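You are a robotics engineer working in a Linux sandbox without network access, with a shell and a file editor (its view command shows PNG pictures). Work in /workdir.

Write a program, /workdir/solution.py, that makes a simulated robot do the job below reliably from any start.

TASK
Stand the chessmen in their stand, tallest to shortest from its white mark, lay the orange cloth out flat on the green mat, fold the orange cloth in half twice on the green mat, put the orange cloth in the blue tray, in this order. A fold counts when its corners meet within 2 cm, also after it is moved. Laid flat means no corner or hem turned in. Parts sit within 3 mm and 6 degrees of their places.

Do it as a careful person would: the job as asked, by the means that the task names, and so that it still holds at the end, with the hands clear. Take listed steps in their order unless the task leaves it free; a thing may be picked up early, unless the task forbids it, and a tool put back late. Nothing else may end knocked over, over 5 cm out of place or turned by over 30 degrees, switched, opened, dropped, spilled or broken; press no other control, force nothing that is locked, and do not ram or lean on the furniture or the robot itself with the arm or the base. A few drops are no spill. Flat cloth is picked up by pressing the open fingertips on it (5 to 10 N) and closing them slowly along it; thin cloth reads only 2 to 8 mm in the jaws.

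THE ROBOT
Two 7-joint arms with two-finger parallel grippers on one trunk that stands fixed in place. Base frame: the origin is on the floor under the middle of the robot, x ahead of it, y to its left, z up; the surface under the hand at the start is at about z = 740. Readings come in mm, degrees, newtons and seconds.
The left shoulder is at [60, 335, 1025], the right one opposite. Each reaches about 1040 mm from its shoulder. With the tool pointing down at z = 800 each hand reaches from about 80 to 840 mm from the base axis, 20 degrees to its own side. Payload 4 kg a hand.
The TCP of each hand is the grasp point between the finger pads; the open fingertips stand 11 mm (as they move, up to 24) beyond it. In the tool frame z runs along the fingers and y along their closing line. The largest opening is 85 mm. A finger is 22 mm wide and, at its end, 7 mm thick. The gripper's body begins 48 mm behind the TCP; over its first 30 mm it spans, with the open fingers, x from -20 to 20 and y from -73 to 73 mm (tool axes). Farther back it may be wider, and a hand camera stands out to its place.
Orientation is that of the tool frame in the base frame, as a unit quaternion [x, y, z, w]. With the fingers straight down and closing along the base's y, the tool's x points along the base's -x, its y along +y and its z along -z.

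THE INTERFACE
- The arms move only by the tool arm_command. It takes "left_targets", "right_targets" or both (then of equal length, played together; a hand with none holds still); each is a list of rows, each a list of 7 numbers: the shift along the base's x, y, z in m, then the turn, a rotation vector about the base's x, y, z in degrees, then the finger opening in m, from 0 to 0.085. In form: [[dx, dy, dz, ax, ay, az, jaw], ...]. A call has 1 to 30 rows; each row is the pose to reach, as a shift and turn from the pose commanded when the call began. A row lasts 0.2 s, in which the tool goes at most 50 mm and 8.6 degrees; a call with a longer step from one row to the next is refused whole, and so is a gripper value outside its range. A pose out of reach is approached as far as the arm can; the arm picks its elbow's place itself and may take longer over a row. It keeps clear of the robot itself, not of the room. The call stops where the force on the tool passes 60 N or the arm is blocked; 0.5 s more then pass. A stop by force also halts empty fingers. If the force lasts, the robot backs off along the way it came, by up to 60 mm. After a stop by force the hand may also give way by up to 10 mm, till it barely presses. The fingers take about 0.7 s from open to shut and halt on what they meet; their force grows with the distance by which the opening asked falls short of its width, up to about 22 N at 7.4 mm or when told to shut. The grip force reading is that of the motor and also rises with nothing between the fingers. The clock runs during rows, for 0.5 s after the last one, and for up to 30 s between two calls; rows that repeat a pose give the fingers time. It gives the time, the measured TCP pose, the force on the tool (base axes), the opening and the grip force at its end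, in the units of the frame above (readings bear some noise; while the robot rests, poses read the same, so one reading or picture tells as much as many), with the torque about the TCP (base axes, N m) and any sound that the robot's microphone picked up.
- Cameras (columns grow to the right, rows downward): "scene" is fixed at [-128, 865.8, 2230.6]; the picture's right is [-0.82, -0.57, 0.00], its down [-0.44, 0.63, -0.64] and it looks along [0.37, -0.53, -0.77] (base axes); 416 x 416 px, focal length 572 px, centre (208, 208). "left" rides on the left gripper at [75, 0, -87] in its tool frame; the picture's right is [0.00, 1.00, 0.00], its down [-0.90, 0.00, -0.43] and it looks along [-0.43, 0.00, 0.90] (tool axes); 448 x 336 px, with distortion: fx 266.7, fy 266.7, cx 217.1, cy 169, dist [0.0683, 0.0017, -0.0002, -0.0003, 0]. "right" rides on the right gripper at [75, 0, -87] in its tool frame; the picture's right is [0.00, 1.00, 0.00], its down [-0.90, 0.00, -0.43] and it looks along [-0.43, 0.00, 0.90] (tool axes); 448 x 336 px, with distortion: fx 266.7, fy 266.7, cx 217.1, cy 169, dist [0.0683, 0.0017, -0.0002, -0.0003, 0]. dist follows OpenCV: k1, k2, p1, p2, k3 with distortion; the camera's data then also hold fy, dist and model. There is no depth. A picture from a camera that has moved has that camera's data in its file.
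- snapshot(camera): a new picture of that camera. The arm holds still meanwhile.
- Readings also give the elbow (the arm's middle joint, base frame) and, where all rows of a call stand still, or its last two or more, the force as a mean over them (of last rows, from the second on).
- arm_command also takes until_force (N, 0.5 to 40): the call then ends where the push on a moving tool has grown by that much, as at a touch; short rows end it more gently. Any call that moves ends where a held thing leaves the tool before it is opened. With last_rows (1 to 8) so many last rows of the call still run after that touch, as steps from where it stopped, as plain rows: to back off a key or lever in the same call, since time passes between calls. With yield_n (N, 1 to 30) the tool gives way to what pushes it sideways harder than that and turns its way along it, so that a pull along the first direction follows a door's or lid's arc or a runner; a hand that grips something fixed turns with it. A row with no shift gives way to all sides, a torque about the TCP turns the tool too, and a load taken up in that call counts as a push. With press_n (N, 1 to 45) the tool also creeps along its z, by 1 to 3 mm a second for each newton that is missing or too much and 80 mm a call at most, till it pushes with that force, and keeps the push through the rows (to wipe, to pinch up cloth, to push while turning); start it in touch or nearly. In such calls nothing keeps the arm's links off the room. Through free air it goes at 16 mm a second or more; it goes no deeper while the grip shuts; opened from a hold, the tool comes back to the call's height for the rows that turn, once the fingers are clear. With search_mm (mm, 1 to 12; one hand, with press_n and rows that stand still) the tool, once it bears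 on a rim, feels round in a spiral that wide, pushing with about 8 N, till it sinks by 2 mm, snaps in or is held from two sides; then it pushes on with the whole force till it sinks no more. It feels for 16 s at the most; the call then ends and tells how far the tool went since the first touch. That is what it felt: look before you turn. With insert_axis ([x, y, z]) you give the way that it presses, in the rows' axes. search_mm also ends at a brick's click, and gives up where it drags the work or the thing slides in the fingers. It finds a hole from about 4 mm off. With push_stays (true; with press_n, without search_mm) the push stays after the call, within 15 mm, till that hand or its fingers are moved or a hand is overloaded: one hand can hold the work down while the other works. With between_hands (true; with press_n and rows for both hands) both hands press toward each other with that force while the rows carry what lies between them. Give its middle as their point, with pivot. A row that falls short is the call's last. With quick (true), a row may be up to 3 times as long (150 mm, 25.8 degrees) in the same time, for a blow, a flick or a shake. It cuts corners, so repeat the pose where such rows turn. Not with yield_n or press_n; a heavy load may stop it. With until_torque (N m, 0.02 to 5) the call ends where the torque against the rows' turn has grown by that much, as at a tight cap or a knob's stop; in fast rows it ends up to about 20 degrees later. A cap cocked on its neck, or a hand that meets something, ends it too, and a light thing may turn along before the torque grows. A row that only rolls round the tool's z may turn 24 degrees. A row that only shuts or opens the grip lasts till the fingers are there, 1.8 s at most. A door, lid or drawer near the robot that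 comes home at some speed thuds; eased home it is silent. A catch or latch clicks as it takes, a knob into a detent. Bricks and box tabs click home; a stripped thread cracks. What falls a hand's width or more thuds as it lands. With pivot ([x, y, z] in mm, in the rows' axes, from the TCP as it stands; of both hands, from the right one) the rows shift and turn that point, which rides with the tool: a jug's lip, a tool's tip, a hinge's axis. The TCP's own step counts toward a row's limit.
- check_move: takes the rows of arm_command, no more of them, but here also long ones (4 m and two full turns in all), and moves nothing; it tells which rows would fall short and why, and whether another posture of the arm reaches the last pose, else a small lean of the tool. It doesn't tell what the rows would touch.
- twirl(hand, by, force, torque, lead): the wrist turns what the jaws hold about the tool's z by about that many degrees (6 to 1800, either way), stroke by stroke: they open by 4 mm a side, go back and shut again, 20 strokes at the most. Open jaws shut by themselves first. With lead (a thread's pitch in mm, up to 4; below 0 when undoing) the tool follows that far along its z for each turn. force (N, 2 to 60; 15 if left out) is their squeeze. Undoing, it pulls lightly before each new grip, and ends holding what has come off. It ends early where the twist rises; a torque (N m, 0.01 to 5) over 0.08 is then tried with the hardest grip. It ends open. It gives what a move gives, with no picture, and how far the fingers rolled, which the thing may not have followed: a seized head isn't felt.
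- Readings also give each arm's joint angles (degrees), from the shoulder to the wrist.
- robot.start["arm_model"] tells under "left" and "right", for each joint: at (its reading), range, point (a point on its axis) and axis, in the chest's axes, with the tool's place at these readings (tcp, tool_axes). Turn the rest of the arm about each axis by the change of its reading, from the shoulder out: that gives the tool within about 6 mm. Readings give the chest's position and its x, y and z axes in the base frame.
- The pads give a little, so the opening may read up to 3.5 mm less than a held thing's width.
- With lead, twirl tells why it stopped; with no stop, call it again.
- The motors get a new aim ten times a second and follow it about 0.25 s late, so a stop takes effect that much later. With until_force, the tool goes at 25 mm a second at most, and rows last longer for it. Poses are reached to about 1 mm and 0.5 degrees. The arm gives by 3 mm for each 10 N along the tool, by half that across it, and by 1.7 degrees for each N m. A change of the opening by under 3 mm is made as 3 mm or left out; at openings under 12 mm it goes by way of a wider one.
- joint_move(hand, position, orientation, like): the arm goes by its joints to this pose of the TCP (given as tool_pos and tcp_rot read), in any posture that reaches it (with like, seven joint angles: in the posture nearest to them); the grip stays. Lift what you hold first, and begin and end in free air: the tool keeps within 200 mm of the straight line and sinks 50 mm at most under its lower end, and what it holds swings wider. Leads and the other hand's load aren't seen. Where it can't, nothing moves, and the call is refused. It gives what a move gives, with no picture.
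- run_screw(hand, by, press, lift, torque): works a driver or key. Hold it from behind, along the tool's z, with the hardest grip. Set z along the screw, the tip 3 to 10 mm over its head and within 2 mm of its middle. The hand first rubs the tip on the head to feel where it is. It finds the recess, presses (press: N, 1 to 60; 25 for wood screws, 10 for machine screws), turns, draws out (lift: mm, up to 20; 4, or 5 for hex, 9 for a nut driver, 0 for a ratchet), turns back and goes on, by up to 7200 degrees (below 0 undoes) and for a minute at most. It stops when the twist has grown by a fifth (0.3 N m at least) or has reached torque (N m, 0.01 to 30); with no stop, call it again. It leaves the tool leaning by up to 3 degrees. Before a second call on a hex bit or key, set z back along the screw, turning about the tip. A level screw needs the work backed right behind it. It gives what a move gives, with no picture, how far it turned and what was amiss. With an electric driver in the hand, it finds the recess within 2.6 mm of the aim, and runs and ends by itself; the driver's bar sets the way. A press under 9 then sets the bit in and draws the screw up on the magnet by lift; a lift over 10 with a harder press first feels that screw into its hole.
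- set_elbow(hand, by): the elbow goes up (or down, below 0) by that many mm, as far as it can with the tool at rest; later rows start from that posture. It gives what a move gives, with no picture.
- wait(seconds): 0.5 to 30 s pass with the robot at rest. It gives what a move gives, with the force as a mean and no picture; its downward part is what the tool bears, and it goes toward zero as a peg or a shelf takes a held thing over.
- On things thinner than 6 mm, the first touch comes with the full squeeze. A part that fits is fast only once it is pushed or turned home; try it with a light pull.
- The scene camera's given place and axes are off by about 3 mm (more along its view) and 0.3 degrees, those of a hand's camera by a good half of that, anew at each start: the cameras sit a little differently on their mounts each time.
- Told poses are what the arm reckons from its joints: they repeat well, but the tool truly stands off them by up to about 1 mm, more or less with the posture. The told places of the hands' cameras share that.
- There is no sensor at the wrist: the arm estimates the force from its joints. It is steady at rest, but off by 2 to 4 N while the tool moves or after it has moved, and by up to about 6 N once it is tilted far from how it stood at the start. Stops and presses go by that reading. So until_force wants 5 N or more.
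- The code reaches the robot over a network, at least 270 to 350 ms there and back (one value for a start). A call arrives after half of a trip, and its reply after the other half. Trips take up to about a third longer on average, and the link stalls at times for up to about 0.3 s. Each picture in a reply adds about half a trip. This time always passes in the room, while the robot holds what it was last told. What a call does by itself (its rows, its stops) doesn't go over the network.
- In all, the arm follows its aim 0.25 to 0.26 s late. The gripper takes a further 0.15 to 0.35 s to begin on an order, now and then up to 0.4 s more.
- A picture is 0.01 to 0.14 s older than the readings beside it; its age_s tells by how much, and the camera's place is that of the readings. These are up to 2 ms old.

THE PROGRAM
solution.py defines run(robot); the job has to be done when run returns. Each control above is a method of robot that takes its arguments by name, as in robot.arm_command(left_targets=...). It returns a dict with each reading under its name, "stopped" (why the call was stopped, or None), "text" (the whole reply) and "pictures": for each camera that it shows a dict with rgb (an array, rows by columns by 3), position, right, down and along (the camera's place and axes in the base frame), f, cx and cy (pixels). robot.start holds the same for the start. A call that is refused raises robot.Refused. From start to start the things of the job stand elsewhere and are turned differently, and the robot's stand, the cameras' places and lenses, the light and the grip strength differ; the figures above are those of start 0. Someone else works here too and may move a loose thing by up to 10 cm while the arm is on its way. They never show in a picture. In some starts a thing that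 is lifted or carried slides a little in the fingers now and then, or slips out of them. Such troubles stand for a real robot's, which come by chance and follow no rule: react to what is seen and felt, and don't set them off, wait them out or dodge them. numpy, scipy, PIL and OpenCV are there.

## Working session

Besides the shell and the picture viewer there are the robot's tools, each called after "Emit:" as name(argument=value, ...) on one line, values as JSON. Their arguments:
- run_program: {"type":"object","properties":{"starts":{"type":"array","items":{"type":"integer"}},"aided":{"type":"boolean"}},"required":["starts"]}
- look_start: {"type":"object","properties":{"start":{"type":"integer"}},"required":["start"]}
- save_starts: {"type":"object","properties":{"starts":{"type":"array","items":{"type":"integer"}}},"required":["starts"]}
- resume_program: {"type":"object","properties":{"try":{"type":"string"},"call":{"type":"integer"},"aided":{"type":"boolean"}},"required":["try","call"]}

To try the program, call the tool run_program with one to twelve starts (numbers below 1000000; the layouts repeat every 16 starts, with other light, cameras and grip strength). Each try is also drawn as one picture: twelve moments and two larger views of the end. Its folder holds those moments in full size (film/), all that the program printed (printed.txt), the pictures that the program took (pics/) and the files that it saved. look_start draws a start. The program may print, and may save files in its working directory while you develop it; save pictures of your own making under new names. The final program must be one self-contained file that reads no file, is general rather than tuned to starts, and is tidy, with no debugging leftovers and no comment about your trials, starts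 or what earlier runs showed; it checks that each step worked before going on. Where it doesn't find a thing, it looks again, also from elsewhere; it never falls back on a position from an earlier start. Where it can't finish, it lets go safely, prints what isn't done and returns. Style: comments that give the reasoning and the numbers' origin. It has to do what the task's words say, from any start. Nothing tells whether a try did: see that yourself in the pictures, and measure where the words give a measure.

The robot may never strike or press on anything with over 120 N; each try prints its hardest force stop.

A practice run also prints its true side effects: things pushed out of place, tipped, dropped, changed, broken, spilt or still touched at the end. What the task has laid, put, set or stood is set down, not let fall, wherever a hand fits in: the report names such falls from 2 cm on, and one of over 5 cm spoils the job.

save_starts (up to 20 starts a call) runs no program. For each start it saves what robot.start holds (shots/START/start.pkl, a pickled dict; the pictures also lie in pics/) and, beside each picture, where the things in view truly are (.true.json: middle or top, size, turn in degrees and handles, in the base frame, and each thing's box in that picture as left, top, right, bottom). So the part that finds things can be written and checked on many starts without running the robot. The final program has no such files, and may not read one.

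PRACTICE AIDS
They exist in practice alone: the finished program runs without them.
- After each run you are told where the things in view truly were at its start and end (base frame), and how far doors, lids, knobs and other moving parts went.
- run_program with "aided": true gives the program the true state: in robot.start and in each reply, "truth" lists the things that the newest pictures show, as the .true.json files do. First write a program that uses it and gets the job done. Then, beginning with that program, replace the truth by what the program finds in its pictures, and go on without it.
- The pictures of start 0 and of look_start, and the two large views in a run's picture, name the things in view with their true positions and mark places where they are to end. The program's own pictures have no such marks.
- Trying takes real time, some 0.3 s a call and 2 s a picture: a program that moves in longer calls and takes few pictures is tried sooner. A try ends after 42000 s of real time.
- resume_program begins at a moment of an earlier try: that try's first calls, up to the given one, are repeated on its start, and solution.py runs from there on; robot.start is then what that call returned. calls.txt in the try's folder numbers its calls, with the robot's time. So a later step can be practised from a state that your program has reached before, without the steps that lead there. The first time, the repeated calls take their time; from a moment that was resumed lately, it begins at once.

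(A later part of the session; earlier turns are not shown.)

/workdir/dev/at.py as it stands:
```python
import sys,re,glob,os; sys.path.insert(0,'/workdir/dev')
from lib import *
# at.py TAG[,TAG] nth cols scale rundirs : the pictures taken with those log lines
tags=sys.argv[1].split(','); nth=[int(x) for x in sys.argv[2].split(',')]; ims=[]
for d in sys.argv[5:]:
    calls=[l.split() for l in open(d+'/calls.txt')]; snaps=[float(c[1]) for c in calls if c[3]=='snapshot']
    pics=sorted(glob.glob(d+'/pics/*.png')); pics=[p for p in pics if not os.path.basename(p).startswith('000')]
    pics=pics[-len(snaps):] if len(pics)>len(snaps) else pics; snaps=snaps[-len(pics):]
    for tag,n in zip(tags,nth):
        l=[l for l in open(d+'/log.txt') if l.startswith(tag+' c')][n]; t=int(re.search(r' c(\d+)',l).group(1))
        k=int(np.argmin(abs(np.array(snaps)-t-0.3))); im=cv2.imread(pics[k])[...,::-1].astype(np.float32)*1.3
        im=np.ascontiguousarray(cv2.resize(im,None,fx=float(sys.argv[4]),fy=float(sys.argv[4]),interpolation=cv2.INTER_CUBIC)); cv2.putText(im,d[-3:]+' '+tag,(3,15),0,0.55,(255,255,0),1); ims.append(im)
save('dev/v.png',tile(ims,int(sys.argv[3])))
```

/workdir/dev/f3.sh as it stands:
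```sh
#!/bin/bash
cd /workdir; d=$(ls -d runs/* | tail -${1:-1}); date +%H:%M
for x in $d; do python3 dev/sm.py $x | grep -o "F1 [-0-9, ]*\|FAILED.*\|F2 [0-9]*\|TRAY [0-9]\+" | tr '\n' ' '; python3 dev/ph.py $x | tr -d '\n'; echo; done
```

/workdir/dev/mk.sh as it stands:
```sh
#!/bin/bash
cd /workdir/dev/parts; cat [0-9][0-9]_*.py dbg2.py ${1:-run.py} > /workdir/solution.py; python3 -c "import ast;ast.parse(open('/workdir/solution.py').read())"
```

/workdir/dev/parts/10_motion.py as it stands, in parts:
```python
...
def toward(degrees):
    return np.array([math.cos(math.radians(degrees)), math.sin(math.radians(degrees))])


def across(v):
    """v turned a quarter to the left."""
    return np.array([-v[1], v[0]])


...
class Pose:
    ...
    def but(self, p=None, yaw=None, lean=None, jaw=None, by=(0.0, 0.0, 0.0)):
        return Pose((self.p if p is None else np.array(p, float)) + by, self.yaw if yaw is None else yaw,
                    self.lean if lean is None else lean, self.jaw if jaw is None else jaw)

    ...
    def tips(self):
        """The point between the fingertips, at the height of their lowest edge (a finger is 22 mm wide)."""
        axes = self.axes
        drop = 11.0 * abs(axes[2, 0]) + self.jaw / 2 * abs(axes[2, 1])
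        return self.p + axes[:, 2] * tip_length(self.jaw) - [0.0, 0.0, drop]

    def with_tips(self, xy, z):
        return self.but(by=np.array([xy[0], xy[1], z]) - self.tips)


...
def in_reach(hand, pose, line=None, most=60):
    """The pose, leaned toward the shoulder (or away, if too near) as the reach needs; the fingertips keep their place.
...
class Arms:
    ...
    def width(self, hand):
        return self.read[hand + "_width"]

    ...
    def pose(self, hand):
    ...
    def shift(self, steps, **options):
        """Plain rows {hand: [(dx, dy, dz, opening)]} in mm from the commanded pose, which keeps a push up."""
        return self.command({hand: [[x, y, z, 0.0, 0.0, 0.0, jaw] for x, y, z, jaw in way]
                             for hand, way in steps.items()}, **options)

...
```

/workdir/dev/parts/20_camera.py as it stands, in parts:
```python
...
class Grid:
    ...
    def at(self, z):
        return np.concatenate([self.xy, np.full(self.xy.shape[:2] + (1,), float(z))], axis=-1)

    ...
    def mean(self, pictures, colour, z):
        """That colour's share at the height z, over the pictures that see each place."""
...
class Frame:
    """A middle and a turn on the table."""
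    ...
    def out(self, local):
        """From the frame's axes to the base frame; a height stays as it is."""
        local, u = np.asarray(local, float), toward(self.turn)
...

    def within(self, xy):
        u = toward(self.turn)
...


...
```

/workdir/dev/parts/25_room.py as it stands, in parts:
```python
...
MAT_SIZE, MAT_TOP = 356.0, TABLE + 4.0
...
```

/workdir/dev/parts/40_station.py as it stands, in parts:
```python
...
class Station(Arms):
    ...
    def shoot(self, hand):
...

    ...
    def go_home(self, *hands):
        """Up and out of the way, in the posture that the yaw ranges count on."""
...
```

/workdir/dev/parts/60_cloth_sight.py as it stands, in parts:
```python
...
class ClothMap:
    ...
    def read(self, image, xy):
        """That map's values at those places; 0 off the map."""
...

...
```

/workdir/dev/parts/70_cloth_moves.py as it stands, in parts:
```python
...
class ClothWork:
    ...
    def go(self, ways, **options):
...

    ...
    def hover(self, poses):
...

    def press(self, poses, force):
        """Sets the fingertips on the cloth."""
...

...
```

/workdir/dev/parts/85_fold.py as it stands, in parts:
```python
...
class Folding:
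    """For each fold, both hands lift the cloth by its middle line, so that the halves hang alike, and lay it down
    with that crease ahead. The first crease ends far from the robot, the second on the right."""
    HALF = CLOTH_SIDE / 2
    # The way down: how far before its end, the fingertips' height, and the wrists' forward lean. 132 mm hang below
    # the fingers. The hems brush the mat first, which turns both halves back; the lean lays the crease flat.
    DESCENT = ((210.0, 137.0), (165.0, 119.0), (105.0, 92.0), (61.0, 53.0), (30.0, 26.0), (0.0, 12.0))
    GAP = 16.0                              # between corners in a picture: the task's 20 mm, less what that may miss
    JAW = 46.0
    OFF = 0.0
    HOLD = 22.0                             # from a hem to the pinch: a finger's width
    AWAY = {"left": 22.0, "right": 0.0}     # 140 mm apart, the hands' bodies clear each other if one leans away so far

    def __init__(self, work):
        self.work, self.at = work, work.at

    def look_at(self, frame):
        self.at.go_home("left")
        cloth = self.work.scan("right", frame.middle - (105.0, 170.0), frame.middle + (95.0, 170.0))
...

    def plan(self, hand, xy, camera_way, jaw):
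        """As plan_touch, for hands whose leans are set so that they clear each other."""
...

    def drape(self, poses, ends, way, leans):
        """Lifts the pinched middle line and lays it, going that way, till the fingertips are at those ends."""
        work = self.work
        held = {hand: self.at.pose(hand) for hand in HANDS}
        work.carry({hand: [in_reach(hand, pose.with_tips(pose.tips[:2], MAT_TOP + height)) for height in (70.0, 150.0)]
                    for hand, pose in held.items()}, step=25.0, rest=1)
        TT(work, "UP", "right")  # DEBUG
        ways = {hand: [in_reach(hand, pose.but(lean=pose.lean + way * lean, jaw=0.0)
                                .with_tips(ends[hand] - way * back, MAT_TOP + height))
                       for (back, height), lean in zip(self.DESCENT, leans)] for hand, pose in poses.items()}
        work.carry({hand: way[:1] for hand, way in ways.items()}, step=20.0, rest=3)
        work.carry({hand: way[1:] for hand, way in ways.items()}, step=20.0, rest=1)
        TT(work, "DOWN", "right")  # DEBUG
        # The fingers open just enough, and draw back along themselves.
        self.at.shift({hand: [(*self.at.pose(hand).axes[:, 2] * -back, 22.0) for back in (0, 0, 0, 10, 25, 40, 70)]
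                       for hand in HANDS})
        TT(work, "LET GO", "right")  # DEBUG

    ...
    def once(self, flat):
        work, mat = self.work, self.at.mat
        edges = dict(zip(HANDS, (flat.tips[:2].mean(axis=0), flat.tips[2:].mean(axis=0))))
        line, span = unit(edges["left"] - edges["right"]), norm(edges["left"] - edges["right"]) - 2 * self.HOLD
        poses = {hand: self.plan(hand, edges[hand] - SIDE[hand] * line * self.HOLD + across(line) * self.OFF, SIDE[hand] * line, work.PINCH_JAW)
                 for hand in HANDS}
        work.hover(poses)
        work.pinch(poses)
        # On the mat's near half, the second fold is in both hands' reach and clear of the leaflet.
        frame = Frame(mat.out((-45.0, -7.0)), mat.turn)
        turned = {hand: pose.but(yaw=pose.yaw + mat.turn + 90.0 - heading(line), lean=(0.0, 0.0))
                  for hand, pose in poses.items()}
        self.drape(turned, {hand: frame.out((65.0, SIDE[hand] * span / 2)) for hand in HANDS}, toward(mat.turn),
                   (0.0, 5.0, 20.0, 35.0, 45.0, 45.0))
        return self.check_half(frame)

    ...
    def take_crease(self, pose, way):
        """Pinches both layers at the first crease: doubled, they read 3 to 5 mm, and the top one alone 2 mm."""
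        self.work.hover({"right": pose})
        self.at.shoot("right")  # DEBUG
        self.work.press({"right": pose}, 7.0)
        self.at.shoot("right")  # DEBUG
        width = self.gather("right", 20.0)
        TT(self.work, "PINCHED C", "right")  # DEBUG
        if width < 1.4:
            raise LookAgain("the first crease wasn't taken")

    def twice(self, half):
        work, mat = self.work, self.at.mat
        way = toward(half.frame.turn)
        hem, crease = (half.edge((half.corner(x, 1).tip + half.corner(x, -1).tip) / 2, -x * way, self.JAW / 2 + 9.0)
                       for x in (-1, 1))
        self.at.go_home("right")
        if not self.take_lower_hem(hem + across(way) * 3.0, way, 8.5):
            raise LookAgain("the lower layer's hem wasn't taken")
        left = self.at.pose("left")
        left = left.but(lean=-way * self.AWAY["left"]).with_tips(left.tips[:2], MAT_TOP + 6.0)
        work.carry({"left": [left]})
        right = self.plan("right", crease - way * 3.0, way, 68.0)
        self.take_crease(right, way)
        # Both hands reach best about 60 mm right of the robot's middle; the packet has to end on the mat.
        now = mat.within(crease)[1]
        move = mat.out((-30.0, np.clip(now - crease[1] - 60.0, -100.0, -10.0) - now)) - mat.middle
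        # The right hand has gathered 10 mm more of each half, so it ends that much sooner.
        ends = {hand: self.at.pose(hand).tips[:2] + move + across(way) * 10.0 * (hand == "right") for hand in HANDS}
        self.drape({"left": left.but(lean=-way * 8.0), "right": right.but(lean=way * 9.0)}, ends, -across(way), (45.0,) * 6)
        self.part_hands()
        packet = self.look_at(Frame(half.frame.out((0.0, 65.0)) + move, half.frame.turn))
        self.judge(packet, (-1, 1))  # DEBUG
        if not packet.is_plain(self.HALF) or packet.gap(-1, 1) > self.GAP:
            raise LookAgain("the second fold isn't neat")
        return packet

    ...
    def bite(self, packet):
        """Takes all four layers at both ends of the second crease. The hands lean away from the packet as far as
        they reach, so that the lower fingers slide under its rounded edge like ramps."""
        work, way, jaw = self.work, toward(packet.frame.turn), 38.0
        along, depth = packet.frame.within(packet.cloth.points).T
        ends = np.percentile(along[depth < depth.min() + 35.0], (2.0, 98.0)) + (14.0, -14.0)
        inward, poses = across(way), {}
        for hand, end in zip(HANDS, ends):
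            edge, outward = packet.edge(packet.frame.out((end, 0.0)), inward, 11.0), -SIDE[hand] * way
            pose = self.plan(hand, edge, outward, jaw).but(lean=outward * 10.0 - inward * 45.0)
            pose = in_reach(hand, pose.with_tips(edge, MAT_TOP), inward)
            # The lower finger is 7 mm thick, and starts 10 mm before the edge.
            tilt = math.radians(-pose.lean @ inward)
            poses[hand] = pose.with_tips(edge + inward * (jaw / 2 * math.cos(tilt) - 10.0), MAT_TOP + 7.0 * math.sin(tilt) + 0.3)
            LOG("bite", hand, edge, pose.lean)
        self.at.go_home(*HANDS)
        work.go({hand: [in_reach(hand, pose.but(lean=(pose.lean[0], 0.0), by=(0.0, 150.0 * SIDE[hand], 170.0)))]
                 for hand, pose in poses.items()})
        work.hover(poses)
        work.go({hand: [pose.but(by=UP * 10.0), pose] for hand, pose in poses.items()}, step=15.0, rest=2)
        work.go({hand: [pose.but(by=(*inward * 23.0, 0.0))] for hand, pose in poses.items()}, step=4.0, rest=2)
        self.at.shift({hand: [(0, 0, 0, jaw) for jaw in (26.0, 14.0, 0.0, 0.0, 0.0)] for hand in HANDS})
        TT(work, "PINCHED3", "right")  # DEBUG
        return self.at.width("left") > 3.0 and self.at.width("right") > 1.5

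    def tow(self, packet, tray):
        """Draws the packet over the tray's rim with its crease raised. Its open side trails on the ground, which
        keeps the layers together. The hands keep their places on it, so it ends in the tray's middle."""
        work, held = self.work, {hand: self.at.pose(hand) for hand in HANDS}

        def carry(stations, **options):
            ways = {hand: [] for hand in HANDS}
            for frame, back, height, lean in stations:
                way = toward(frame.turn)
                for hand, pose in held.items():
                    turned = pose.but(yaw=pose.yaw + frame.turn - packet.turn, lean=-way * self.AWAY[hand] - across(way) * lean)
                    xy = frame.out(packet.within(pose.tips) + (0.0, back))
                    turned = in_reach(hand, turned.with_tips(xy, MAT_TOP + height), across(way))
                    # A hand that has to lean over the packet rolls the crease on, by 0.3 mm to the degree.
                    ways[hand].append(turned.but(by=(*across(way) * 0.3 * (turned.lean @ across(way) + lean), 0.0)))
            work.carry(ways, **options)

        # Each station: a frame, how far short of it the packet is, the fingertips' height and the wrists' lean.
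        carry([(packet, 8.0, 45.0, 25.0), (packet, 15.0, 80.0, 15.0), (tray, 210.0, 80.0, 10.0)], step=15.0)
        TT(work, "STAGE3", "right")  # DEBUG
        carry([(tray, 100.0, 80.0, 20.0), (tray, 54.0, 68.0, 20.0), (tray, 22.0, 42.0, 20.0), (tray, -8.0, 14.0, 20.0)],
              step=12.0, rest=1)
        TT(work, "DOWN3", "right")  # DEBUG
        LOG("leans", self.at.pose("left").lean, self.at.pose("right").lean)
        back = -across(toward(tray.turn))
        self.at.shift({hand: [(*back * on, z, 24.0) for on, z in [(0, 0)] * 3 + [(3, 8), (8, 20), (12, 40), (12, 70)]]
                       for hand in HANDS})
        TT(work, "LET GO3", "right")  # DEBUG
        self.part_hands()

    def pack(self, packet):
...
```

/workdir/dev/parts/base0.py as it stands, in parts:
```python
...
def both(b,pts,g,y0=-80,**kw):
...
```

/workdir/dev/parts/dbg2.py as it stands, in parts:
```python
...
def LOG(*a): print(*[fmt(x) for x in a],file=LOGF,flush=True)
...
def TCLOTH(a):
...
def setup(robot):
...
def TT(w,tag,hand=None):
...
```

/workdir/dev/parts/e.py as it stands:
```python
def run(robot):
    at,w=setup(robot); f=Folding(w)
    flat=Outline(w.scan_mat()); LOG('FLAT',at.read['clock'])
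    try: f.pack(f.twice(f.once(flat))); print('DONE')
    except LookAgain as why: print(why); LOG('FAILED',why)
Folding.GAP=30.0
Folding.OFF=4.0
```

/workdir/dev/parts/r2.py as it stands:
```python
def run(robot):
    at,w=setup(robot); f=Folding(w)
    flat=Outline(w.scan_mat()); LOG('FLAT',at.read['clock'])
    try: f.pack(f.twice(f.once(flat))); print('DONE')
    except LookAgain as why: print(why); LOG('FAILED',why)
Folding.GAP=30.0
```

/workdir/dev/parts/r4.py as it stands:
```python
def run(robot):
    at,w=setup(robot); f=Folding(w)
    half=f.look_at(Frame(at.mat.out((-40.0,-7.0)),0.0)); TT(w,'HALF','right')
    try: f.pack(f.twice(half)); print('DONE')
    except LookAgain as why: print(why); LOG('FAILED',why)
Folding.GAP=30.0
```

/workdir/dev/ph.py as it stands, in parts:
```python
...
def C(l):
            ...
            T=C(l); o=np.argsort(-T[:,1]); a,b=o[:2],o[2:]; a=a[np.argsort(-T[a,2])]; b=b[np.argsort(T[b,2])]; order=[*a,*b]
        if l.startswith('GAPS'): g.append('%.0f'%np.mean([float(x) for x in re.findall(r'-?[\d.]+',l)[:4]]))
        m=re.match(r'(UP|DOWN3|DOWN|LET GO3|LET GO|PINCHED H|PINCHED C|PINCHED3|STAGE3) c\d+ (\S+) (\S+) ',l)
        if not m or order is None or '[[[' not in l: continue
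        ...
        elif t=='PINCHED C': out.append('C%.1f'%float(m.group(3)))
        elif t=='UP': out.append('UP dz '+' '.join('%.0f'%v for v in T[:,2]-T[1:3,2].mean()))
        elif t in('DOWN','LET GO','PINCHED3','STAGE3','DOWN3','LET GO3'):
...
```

```bash
cd /workdir && cp -r dev/parts dev/parts_bak_0103a && python3 - <<'E'
p='dev/parts/85_fold.py'; s=open(p).read()
s=s.replace('''    def twice(self, half):
''','''    def take_both_hems(self, way):
        """With both layers standing as one ruck, the left hand lets go of the lower one and takes them both."""
        now = self.at.pose("left")
        astride = now.but(lean=-way * 25.0).with_tips(now.tips[:2] + way * 13.0, MAT_TOP + 5.0)
        self.at.shift({"left": [(0, 0, 0, 30.0)] * 3 + [(*way * -8.0, 4.0, 50.0)] * 2})
        TT(self.work, "OPENED", "left")  # DEBUG
        self.work.go({"left": [now.but(jaw=70.0, by=(*way * -12.0, 35.0)), astride.but(jaw=70.0, by=(*way * -12.0, 35.0)),
                               astride.but(jaw=70.0)]}, step=15.0, rest=1)
        TT(self.work, "ASTRIDE", "left")  # DEBUG
        self.at.shift({"left": [(0, 0, 0, jaw) for jaw in (50.0, 32.0, 14.0, 0.0, 0.0, 0.0)]})
        TT(self.work, "PINCHED B", "left")  # DEBUG

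    def twice(self, half):
''')
s=s.replace('''        self.take_crease(right, way)
''','''        self.take_crease(right, way)
        self.take_both_hems(way)
''')
s=s.replace('''        TT(work, "UP", "right")  # DEBUG
''','''        TT(work, "UP", "left")  # DEBUG
''')
s=s.replace('TT(work, "DOWN", "right")','TT(work, "DOWN", "left")').replace('TT(work, "LET GO", "right")','TT(work, "LET GO", "left")')
s=s.replace('TT(work, "PINCHED3", "right")','TT(work, "PINCHED3", "left")').replace('TT(work, "STAGE3", "right")','TT(work, "STAGE3", "left")').replace('TT(work, "DOWN3", "right")','TT(work, "DOWN3", "left")')
s=s.replace('''        self.at.shoot("right")  # DEBUG
''','')
s=s.replace(' + across(line) * self.OFF','').replace('    OFF = 0.0\n','')
open(p,'w').write(s)
p='dev/ph.py'; s=open(p).read()
s=s.replace('PINCHED C|PINCHED3','PINCHED C|PINCHED B|PINCHED3').replace("        elif t=='UP'","        elif t=='PINCHED B': out.append('R%.1f dy%+.0f%+.0f'%(float(m.group(2)),T[0,1]-T[1,1],T[2,1]-T[3,1]))\n        elif t=='UP'")
open(p,'w').write(s)
E
sed -i '/Folding.OFF/d' dev/parts/r2.py; bash dev/mk.sh r4.py; python3 dev/undef.py
```

```text
(no output)
```

Emit:
resume_program(try="125_start128", call=182, aided=true)

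```text
start 128: the program ran to its end; ended at 526 s after 60 calls; force stops 0; side effects: polishing cloth is still touched; picture: runs/127_start128/film.png
truly, at the start (base frame, mm): walnut display stand middle [554.0, 265.0, 750.0], turned -87.0 degrees; brass king middle [433.0, 175.0, 780.0], turned -81.0 degrees; brass queen middle [381.0, 147.0, 775.0], turned 129.0 degrees; brass bishop middle [622.0, 199.0, 770.0], turned -60.0 degrees; brass rook middle [492.0, 254.0, 765.0], turned 3.0 degrees; brass pawn middle [489.0, 160.0, 761.0], turned -56.0 degrees; brass pawn middle [449.0, 334.0, 761.0], turned 17.0 degrees; orange cloth middle [748.0, -396.0, 759.0], its own corners [[668.0, -360.0, 741.0], [669.0, -449.0, 754.0], [839.0, -385.0, 751.0], [753.0, -307.0, 746.0]], 31% lying open; green mat top [512.0, -80.0, 744.0], turned 90.0 degrees; blue tray top [483.0, -405.0, 744.0], turned 93.0 degrees; blue tray middle [483.0, -405.0, 752.0], turned -87.0 degrees; chessmen leaflet middle [786.0, 220.0, 873.0], turned -90.0 degrees
truly, at the end (base frame, mm): walnut display stand middle [554.0, 265.0, 750.0], turned -87.0 degrees; brass king middle [433.0, 175.0, 780.0], turned -81.0 degrees; brass queen middle [381.0, 147.0, 775.0], turned 129.0 degrees; brass bishop middle [622.0, 199.0, 770.0], turned -60.0 degrees; brass rook middle [492.0, 254.0, 765.0], turned 3.0 degrees; brass pawn middle [489.0, 160.0, 761.0], turned -56.0 degrees; brass pawn middle [449.0, 334.0, 761.0], turned 17.0 degrees; orange cloth middle [442.0, -36.0, 749.0], its own corners [[369.0, 32.0, 747.0], [377.0, 37.0, 747.0], [377.0, 33.0, 749.0], [372.0, 24.0, 745.0]], 25% lying open; green mat top [512.0, -80.0, 744.0], turned 90.0 degrees; blue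 tray top [483.0, -405.0, 744.0], turned 93.0 degrees; blue tray middle [483.0, -405.0, 752.0], turned -87.0 degrees; chessmen leaflet middle [786.0, 220.0, 873.0], turned -90.0 degrees
the packet isn't in the fingers
```

```bash
cd /workdir && bash dev/f3.sh; python3 dev/at.py "PINCHED H,OPENED,ASTRIDE,PINCHED B,UP,DOWN,LET GO,PINCHED3,STAGE3" 0,0,0,0,0,0,0,0,0 3 0.9 $(ls -d runs/* | tail -1)
```

```text
01:19
F2 10 FAILED the packet isn't in the fingers 127_start128 g30,16,16 H2.5 dy+2-1 | C3.1 | R4.3 dy-1-7 | UP dz 8 -0 0 12 | D 6,-5 0,-8 | G 4,-4 0,-8 t12 | B4.3/0.0 4,-1 -1,-10Traceback (most recent call last):
  File "/workdir/dev/at.py", line 10, in <module>
    l=[l for l in open(d+'/log.txt') if l.startswith(tag+' c')][n]; t=int(re.search(r' c(\d+)',l).group(1))
      ~~~~~~~~~~~~~~~~~~~~~~~~~~~~~~~~~~~~~~~~~~~~~~~~~~~~~~~~~^^^
IndexError: list index out of range
```

View /workdir/dev/v.png

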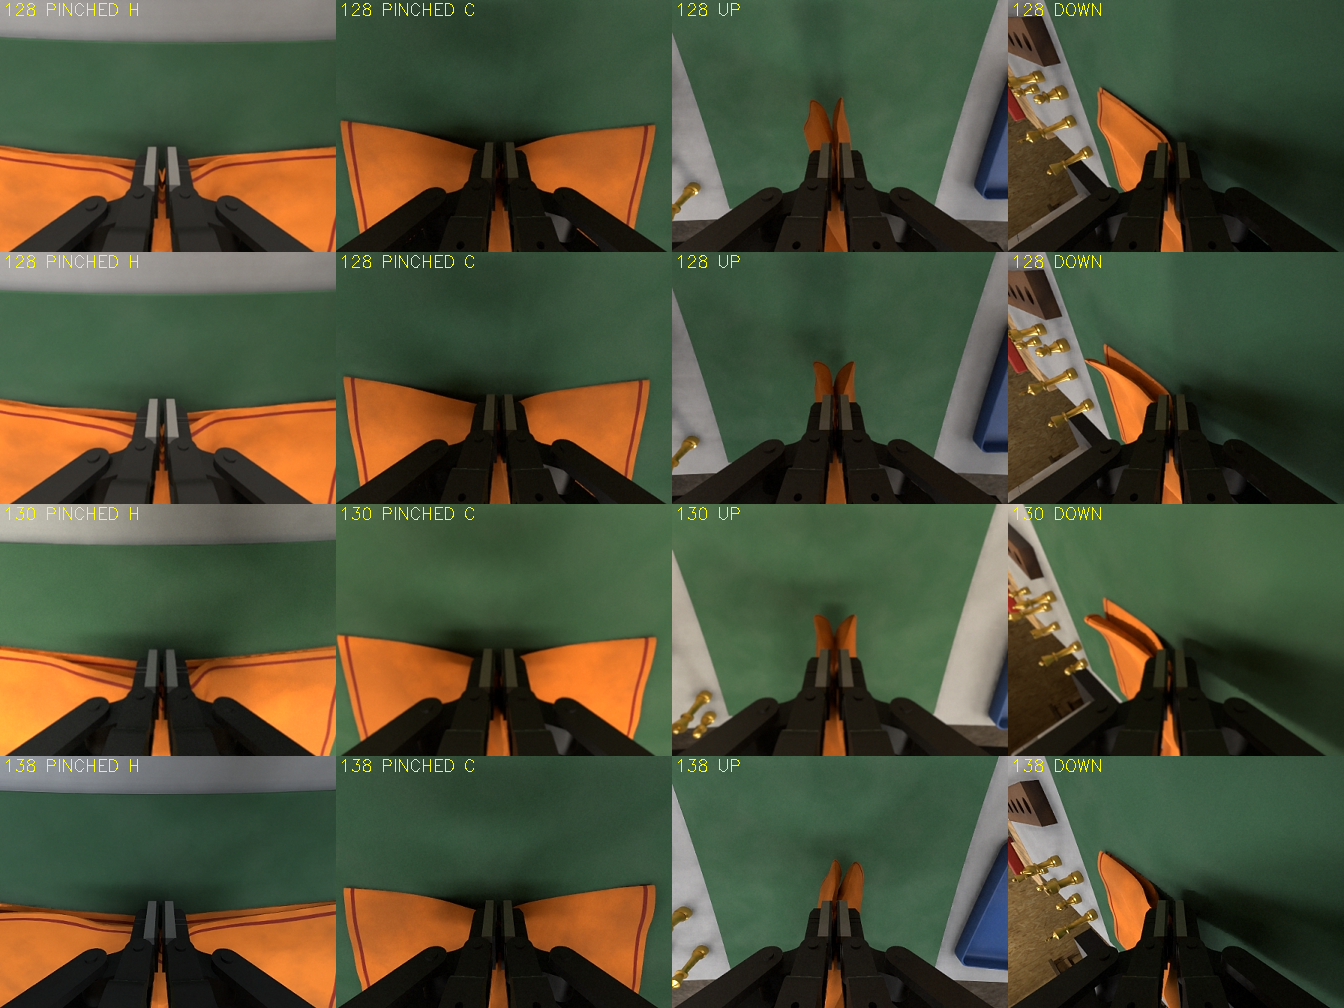

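```bash
cd /workdir && python3 - <<'E'
p='dev/at.py'; s=open(p).read()
s=s.replace("l=[l for l in open(d+'/log.txt') if l.startswith(tag+' c')][n];","l=[l for l in open(d+'/log.txt') if l.startswith(tag+' c')]\n        if not -len(l)<=n<len(l): continue\n        l=l[n];")
open(p,'w').write(s)
E
python3 dev/at.py "PINCHED H,OPENED,ASTRIDE,PINCHED B,UP,DOWN,LET GO,PINCHED3,STAGE3" 0,0,0,0,0,0,0,0,0 3 0.9 $(ls -d runs/* | tail -1); grep -v "^  go" runs/127_start128/log.txt | cut -c1-220
```

```text
setup [512.00 -80.00] [483. -405.] 3.00 829
MAP 1 scan t399 open 0.49 [[[402 -233] 0.99 F e0] [[403 63] 0.99 F e1]] | [[[403 -233 745] [404 63 745] [403 64 747] [402 -233 747]] 748.00 0.51]
HALF c399 22.30 85.20 [[[403 -233 745] [404 63 745] [403 64 747] [402 -233 747]] top 748.00 max 297.00 pairs 1.41]
plan left [400. -82.2] 0.00
  press t413 l [382 -82 768] y-0 l8 F [-3.2 1.4 7.5] w40.3
GAPS [29.5 29.5 29.8 29.8] [373.8 -81.9] 744.86
GAPS [15.2 15.5 16. 16. ] [388.8 -83. ] 744.23
GAPS [16.5 16.2 16. 16. ] [392.6 -82.4] 745.25
  pinch t424 l [405 -84 769] y0 l1 F [-0.3 -0.5 7. ] w2.5
PINCHED H c426 2.50 85.20 [[[391 -210 745] [395 41 745] [395 43 746] [391 -209 747]] top 776.00 max 253.03 pairs 2.00]
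plan right [546. -86.3] 0.00
  press t436 r [546 -86 762] y-180 l0 F [-2. 0.1 8.5] w69.1
  pinch t446 r [548 -84 770] y-180 l0 F [-0.6 -0.1 7. ] w3.1
PINCHED C c448 2.50 3.10 [[[412 -209 745] [417 43 745] [420 44 746] [412 -208 747]] top 796.00 max 253.13 pairs 3.16]
OPENED c451 50.50 3.10 [[[412 -209 745] [417 43 745] [420 44 746] [412 -208 747]] top 796.00 max 253.13 pairs 3.16]
ASTRIDE c454 70.40 3.10 [[[412 -209 745] [417 43 745] [420 44 746] [412 -208 747]] top 796.00 max 253.13 pairs 3.16]
PINCHED B c468 4.30 3.10 [[[402 -195 745] [412 30 745] [412 29 747] [401 -188 748]] top 795.00 max 225.22 pairs 7.07]
UP c470 4.30 3.10 [[[403 -97 780] [412 -84 779] [408 -76 788] [405 -101 791]] top 934.00 max 25.18 pairs 8.94 [[-9 -13 1] [0 0 0] [-4 8 9] [-7 -17 12]]]
DOWN c478 4.70 2.80 [[[368 29 747] [375 34 747] [378 26 750] [372 23 745]] top 785.00 max 11.40 pairs 8.54 [[-4 6 2] [3 11 2] [6 3 5] [0 0 0]]]
LET GO c482 21.70 22.00 [[[368 29 747] [375 33 747] [376 27 749] [372 23 745]] top 757.00 max 10.44 pairs 7.21 [[-4 6 2] [3 10 2] [4 4 4] [0 0 0]]]
MAP 2 scan t500 open 0.26 [[[376 26] 0.50  e1]] | [[[368 29 747] [375 33 747] [376 27 749] [372 23 745]] 757.00 0.27]
JUDGE [371.2 27. ] [377.5 25.2] [153. 155.] 0.00 [[[368 29 747] [375 33 747] [376 27 749] [372 23 745]] top 757.00 max 10.44 pairs 7.21 [[-4 6 2] [3 10 2] [4 4 4] [0 0 0]]]
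plain [153. 155.] 0.96 0
tray [482. -406.5] 3.40
plan left [390.8 -125.2] 0.00
bite left [390.8 -125.2] [-10. -35.]
plan right [502.5 -123.2] 0.00
bite right [502.5 -123.2] [10. -45.]
PINCHED3 c525 4.30 0.00 [[[369 32 747] [377 37 747] [377 33 749] [372 24 745]] top 773.00 max 13.93 pairs 8.54 [[-3 8 2] [5 13 2] [5 9 4] [0 0 0]]]
FAILED the packet isn't in the fingers
```

View /workdir/dev/v.png

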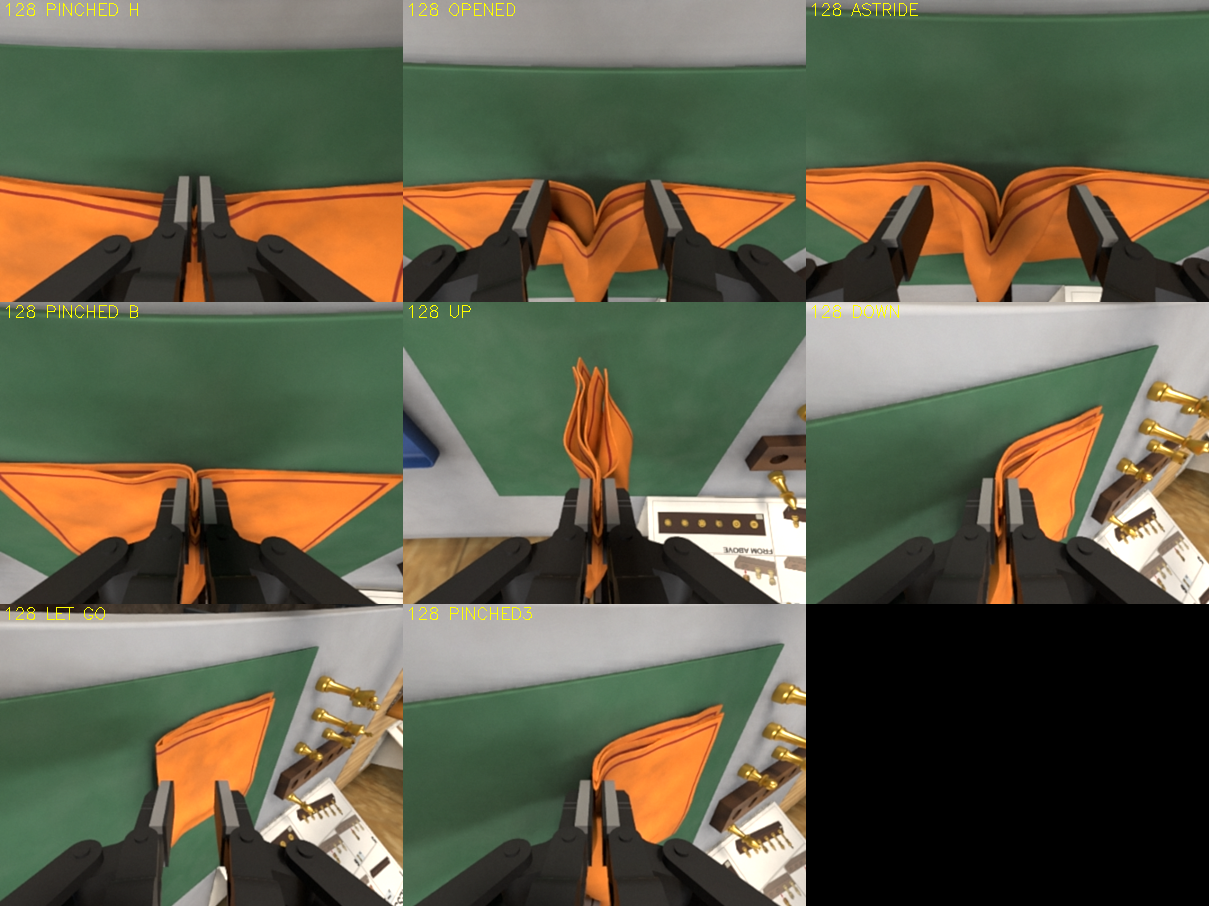

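```bash
cd /workdir && for d in runs/0[4-9]* runs/10* runs/11[0-5]*; do f=$d/solution.py; [ -f $f ] || continue; b=$(python3 - "$f" <<'E'
import sys,re,hashlib
s=open(sys.argv[1]).read()
out=[]
for n in ('bite','tow','pack','to_tray','into_tray','stow','carry_packet'):
    m=re.findall(r'def %s\(.*?\):\n\s+("""(.*?)""")?'%n,s,re.S)
    if m: out.append(n+':'+re.sub(r'\s+',' ',m[-1][1])[:110])
print(' | '.join(out))
E
); g=$(grep -h "^LET GO3" $d/log.txt 2>/dev/null | grep -o "max [0-9.]*" | tr '\n' ' '); [ -n "$b$g" ] && echo "${d:5} $g $b"; done | awk '{k=$0; sub(/^[^ ]* (max [0-9.]* )*/,"",k); if(k!=p){print; p=k} else {printf "   %s %s %s\n",$1,$2=="max"?$3:"",""}}' | tr -s ' \n' | cut -c1-330 | head -120
```

```text
040_start2 pack:
 041_start2 
 042_start2 
 043_start2 
 044_start2 
 045_start2 
 046_start2 
 047_start2 
 048_start2 
 051_start2 
 052_start2 
 053_start2 
 054_start2 
055_start2 pack:Draws the cloth by its last crease over the table and the tray's rim. Lifted, it would hang open.
 056_start2 
 057_start2 
 058_start2 
 059_start48 
 059_start49 
 059_start51 
 059_start53 
 059_start54 
 059_start56 
 059_start57 
 059_start58 
 059_start61 
 059_start62 
 060_start58 
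 061_start58 
 062_start58 
 063_start58 
 064_start58 
 065_start58 
 066_start58 
 067_start58 
 068_start58 
 069_start58 
 070_start58 
 071_start58 
 072_start58 
 073_start58 
 074_start58 
 075_start58 
 076_start58 
 077_start58 
 078_start58 
 079_start58 
 080_start58 
 081_start58 
 082_start58 38.01 
 083_start58 17.46 
 084_start58 
085_start58 max 9.06 tow:Draws the packet by that corner like a trailer, over the tray's far left corner and along its diagonal. Its re | pack:All four layers meet at the closed corner: drawn from there, they keep their places on each other.
 086_start64 36.40 
 086_start65 
 086_start66 62.63 
 086_start67 
 086_start68 
 086_start69 
 086_start70 24.04 
 086_start71 
 086_start73 96.77 
 086_start74 24.00 
 086_start77 
 086_start79 25.55 
 087_start58 
 088_start13 
 089_start13 
 090_start13 
 091_start13 
092_start83 tow:Draws the packet by that corner like a trailer: to a place before the tray's far left corner, round on the spo | pack:All four layers meet at the closed corner: drawn from there, they keep their places on each other.
 092_start90 27.17 
 092_start93 113.88 
 093_start58 
 094_start58 
 095_start58 
 096_start58 
 097_start58 
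 098_start58 
 099_start58 
 100_start58 
 101_start58 
 102_start58 
 103_start58 
 104_start58 
 105_start58 
 106_start58 
 107_start58 
 108_start58 
 109_start58 
 110_start58 12.08 
111_start58 bite:Takes all four layers at both ends of the second crease. The hands lean away from the packet as far as they re | tow:Draws the packet over the tray's rim with its crease raised. Its open side trails on the ground, which keeps t | pack:
 112_start102 11.66 
 112_start103 
 112_start105 
 112_start106 12.21 
 112_start107 
 112_start109 
 112_start110 
 112_start111 
 112_start96 14.00 
 112_start97 13.04 
 112_start98 18.68 
 112_start99 15.81 
 114_start58 
 115_start58 16.76 
```

```bash
cd /workdir && cat dev/parts/r3.py; awk '$2>478 && $2<502' runs/127_start128/calls.txt | cut -c1-80; head -3 runs/127_start128/calls.txt | cut -c1-80
cat > dev/parts/r6.py <<'E'
def run(robot):
    at,w=setup(robot); f=Folding(w); T=np.array(TCLOTH(at)['centre'][:2])
    packet=f.look_at(Frame(T,0.0)); TT(w,'PACKET','right')
    try: f.pack(packet); print('DONE')
    except LookAgain as why: print(why); LOG('FAILED',why)
Folding.GAP=30.0
E
cat > dev/parts/e_single.py <<'E'
def bite(self, packet):
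    work, at, way, jaw = self.work, self.at, toward(packet.frame.turn), 38.0
    inward = across(way)
    edge = packet.edge(packet.frame.middle, inward, 11.0)
    upright = self.plan("right", edge, way, jaw)
    def ramp_at(depth, lean, floor):
        tilt = math.radians(lean)
        return upright.but(lean=-inward * lean).with_tips(edge + inward * (jaw / 2 * math.cos(tilt) + depth), floor + 7.0 * math.sin(tilt))
    at.go_home("left")
    start = ramp_at(-10.0, 30.0, MAT_TOP)
    work.hover({"right": start})
    work.press({"right": start}, 5.0)
    floor = at.pose("right").tips[2] - 3.5
    LOG("bite", edge, floor)
    TT(work, "BEFORE3", "right")
    work.go({"right": [ramp_at(-10.0, 30.0, floor), ramp_at(4.0, 30.0, floor)]}, step=4.0, rest=1)
    TT(work, "UNDER3", "right")
    work.go({"right": [ramp_at(8.0, 55.0, floor+0.5), ramp_at(20.0, 55.0, floor+0.5)]}, step=8.0, rest=1)
    TT(work, "IN3", "right")
    at.shift({"right": [(0, 0, 0, jaw) for jaw in (26.0, 14.0, 0.0, 0.0, 0.0)]})
    TT(work, "PINCHED3", "right")
    return at.width("right") > 1.5
def tow(self, packet, tray):
    work, held = self.work, self.at.pose("right")
    def carry(stations, **options):
        work.carry({"right": [in_reach("right", held.but(yaw=held.yaw + frame.turn - packet.turn, lean=-across(toward(frame.turn)) * lean)
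                                       .with_tips(frame.out(packet.within(held.tips) + (0.0, back)), MAT_TOP + height))
                              for frame, back, height, lean in stations]}, **options)
    carry([(packet, 3.0, 40.0, 50.0), (packet, 8.0, 65.0, 40.0), (tray, 210.0, 65.0, 40.0)], step=15.0)
    TT(work, "STAGE3", "right")
    carry([(tray, 100.0, 70.0, 35.0), (tray, 54.0, 68.0, 30.0), (tray, 22.0, 42.0, 25.0), (tray, -8.0, 14.0, 25.0)], step=12.0, rest=1)
    TT(work, "DOWN3", "right")
    back = -across(toward(tray.turn))
    self.at.shift({"right": [(*back * on, z, 24.0) for on, z in [(0, 0)] * 3 + [(3, 8), (8, 20), (12, 40), (12, 70)]]})
    TT(work, "LET GO3", "right")
Folding.bite, Folding.tow = bite, tow
E
cat dev/parts/r6.py dev/parts/e_single.py > dev/parts/e.py; bash dev/mk.sh e.py; python3 dev/undef.py
python3 - <<'E'
p='/workdir/dev/ph.py'; s=open(p).read()
s=s.replace("        if l.startswith('GAPS')","        if l.startswith('PACKET') and order is None:\n            T=C(l); o=np.argsort(-T[:,2],kind='stable'); order=list(o); stage=1; R=T[o][:,:2]-T[o][1:3,:2].mean(0); out.append('P %d,%d %d,%d'%(*R[0],*R[3]))\n        if l.startswith('GAPS')")
open(p,'w').write(s)
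E
```

```text
def run(robot):
    at,w=setup(robot); f=Folding(w)
    half=f.look_at(Frame(at.mat.out((-40.0,-7.0)),0.0))
    try:
        p=f.twice(half); C=p.corner(1,-1); yaw=f.scoop(C)
        h0=heading(-C.inward); c=at.pose('right').tips[:2]+C.inward*100
        def st(h,r=115): return w.carrying('right',c+toward(h)*r,40.0,yaw+h-h0,toward(h)*30)
        w.carry({'right':[st(h0,140)]},step=10.0); c=c+toward(h0)*25
        for k,step in enumerate((20.0,6.0,6.0)):
            w.carry({'right':[st(h0-30*k-a) for a in (10,20,30)]},step=step,rest=1); at.shoot('right')
            T=np.array(TCLOTH(at)['own_corners'])[:,:2].mean(axis=0); t=at.pose('right').tips[:2]
            LOG('PIVOT',h0-30*k-30,heading(t-T),norm(t-T),T,TC(at)[3:])
    except LookAgain as why: print(why); LOG('FAILED',why)
222 478.3 s arm_command
223 478.6 s snapshot
224 481.7 s arm_command
225 482.0 s snapshot
226 484.7 s arm_command
227 485.8 s arm_command
228 491.6 s joint_move
229 496.8 s arm_command
230 498.4 s arm_command
231 498.6 s snapshot
232 500.4 s arm_command
233 500.7 s snapshot
1 0.2 s snapshot
2 3.0 s joint_move
3 8.2 s arm_command
```

Emit:
resume_program(try="127_start128", call=227, aided=true)

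```text
start 128: the program ran to its end; ended at 551 s after 37 calls; force stops 0; side effects: none; picture: runs/128_start128/film.png
truly, at the start (base frame, mm): walnut display stand middle [554.0, 265.0, 750.0], turned -87.0 degrees; brass king middle [433.0, 175.0, 780.0], turned -81.0 degrees; brass queen middle [381.0, 147.0, 775.0], turned 129.0 degrees; brass bishop middle [622.0, 199.0, 770.0], turned -60.0 degrees; brass rook middle [492.0, 254.0, 765.0], turned 3.0 degrees; brass pawn middle [489.0, 160.0, 761.0], turned -56.0 degrees; brass pawn middle [449.0, 334.0, 761.0], turned 17.0 degrees; orange cloth middle [748.0, -396.0, 759.0], its own corners [[668.0, -360.0, 741.0], [669.0, -449.0, 754.0], [839.0, -385.0, 751.0], [753.0, -307.0, 746.0]], 31% lying open; green mat top [512.0, -80.0, 744.0], turned 90.0 degrees; blue tray top [483.0, -405.0, 744.0], turned 93.0 degrees; blue tray middle [483.0, -405.0, 752.0], turned -87.0 degrees; chessmen leaflet middle [786.0, 220.0, 873.0], turned -90.0 degrees
truly, at the end (base frame, mm): walnut display stand middle [554.0, 265.0, 750.0], turned -87.0 degrees; brass rook middle [492.0, 254.0, 765.0], turned 3.0 degrees; brass pawn middle [449.0, 334.0, 761.0], turned 17.0 degrees; orange cloth middle [490.0, -391.0, 748.0], its own corners [[423.0, -316.0, 747.0], [429.0, -312.0, 747.0], [429.0, -315.0, 749.0], [426.0, -322.0, 745.0]], 27% lying open; green mat top [512.0, -80.0, 744.0], turned 90.0 degrees; blue tray top [483.0, -405.0, 744.0], turned 93.0 degrees; blue tray middle [483.0, -405.0, 752.0], turned -87.0 degrees; red tape gun middle [408.0, 697.0, 769.0], turned 5.0 degrees
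DONE
```

```bash
cd /workdir && bash dev/f3.sh; python3 dev/at.py "BEFORE3,UNDER3,IN3,PINCHED3,STAGE3,DOWN3,LET GO3" 0,0,0,0,0,0,0 3 0.9 $(ls -d runs/* | tail -1); grep -v "^  go" $(ls -d runs/* | tail -1)/log.txt | cut -c1-200
```

```text
01:34
128_start128 P 4,-4 0,-8 | B21.7/2.8 4,0 0,-11 | S 4,0 -1,-11 | D3 3,-2 0,-8 | G3 3,-1 0,-8 t19
setup [512.00 -80.00] [483. -405.] 3.00 789
MAP 1 scan t504 open 0.26 [[[376 27] 0.50  e1]] | [[[368 29 747] [375 33 747] [376 27 749] [372 23 745]] 757.00 0.27]
PACKET c504 21.70 85.20 [[[368 29 747] [375 33 747] [376 27 749] [372 23 745]] top 757.00 max 10.44 pairs 7.21 [[-4 6 2] [3 10 2] [4 4 4] [0 0 0]]]
tray [482.5 -406.5] 3.60
plan right [444.5 -124. ] 0.00
  press t518 r [445 -127 776] y-180 l30 F [-0.6 -2.3 3.5] w38.4
bite [444.5 -124. ] 743.45
BEFORE3 c518 21.70 38.40 [[[368 29 747] [375 33 747] [376 27 749] [372 23 745]] top 757.00 max 10.44 pairs 7.21 [[-4 6 2] [3 10 2] [4 4 4] [0 0 0]]]
UNDER3 c520 21.70 38.40 [[[368 29 747] [375 33 747] [376 27 749] [372 23 745]] top 757.00 max 10.44 pairs 7.21 [[-4 6 2] [3 10 2] [4 4 4] [0 0 0]]]
IN3 c523 21.70 38.10 [[[368 29 747] [375 34 747] [376 28 749] [372 23 745]] top 765.00 max 11.40 pairs 7.21 [[-4 6 2] [3 11 2] [4 5 4] [0 0 0]]]
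PINCHED3 c526 21.70 2.80 [[[368 37 747] [376 44 747] [376 40 749] [372 29 745]] top 770.00 max 15.52 pairs 8.94 [[-4 8 2] [4 15 2] [4 11 4] [0 0 0]]]
STAGE3 c530 21.70 2.80 [[[403 -127 747] [411 -120 747] [411 -124 749] [406 -135 745]] top 818.00 max 15.81 pairs 8.54 [[-3 8 2] [5 15 2] [5 11 4] [0 0 0]]]
DOWN3 c537 21.70 2.80 [[[423 -316 747] [429 -312 747] [429 -316 749] [426 -322 745]] top 768.00 max 10.44 pairs 6.71 [[-3 6 2] [3 10 2] [3 6 4] [0 0 0]]]
LET GO3 c540 21.70 23.90 [[[423 -316 747] [429 -312 747] [429 -315 749] [426 -322 745]] top 764.00 max 10.44 pairs 6.71 [[-3 6 2] [3 10 2] [3 7 4] [0 0 0]]]
MAP 2 scan t550 open 0.25 [[[429 -316] 0.99 F e1]] | [[[423 -316 747] [429 -312 747] [429 -315 749] [426 -322 745]] 764.00 0.27]
JUDGE [426. -317.1] [429.9 -316.3] [151.3 152. ] -4.76 [[[423 -316 747] [429 -312 747] [429 -315 749] [426 -322 745]] top 764.00 max 10.44 pairs 6.71 [[-3 6 2] [3 10 2] [3 7 4] [0 0 0]]]
IN TRAY [-69.1 -72.7] [95.6 94.1] -8.36
lies on 1.00
plain [151.3 152. ] 0.96 0
```

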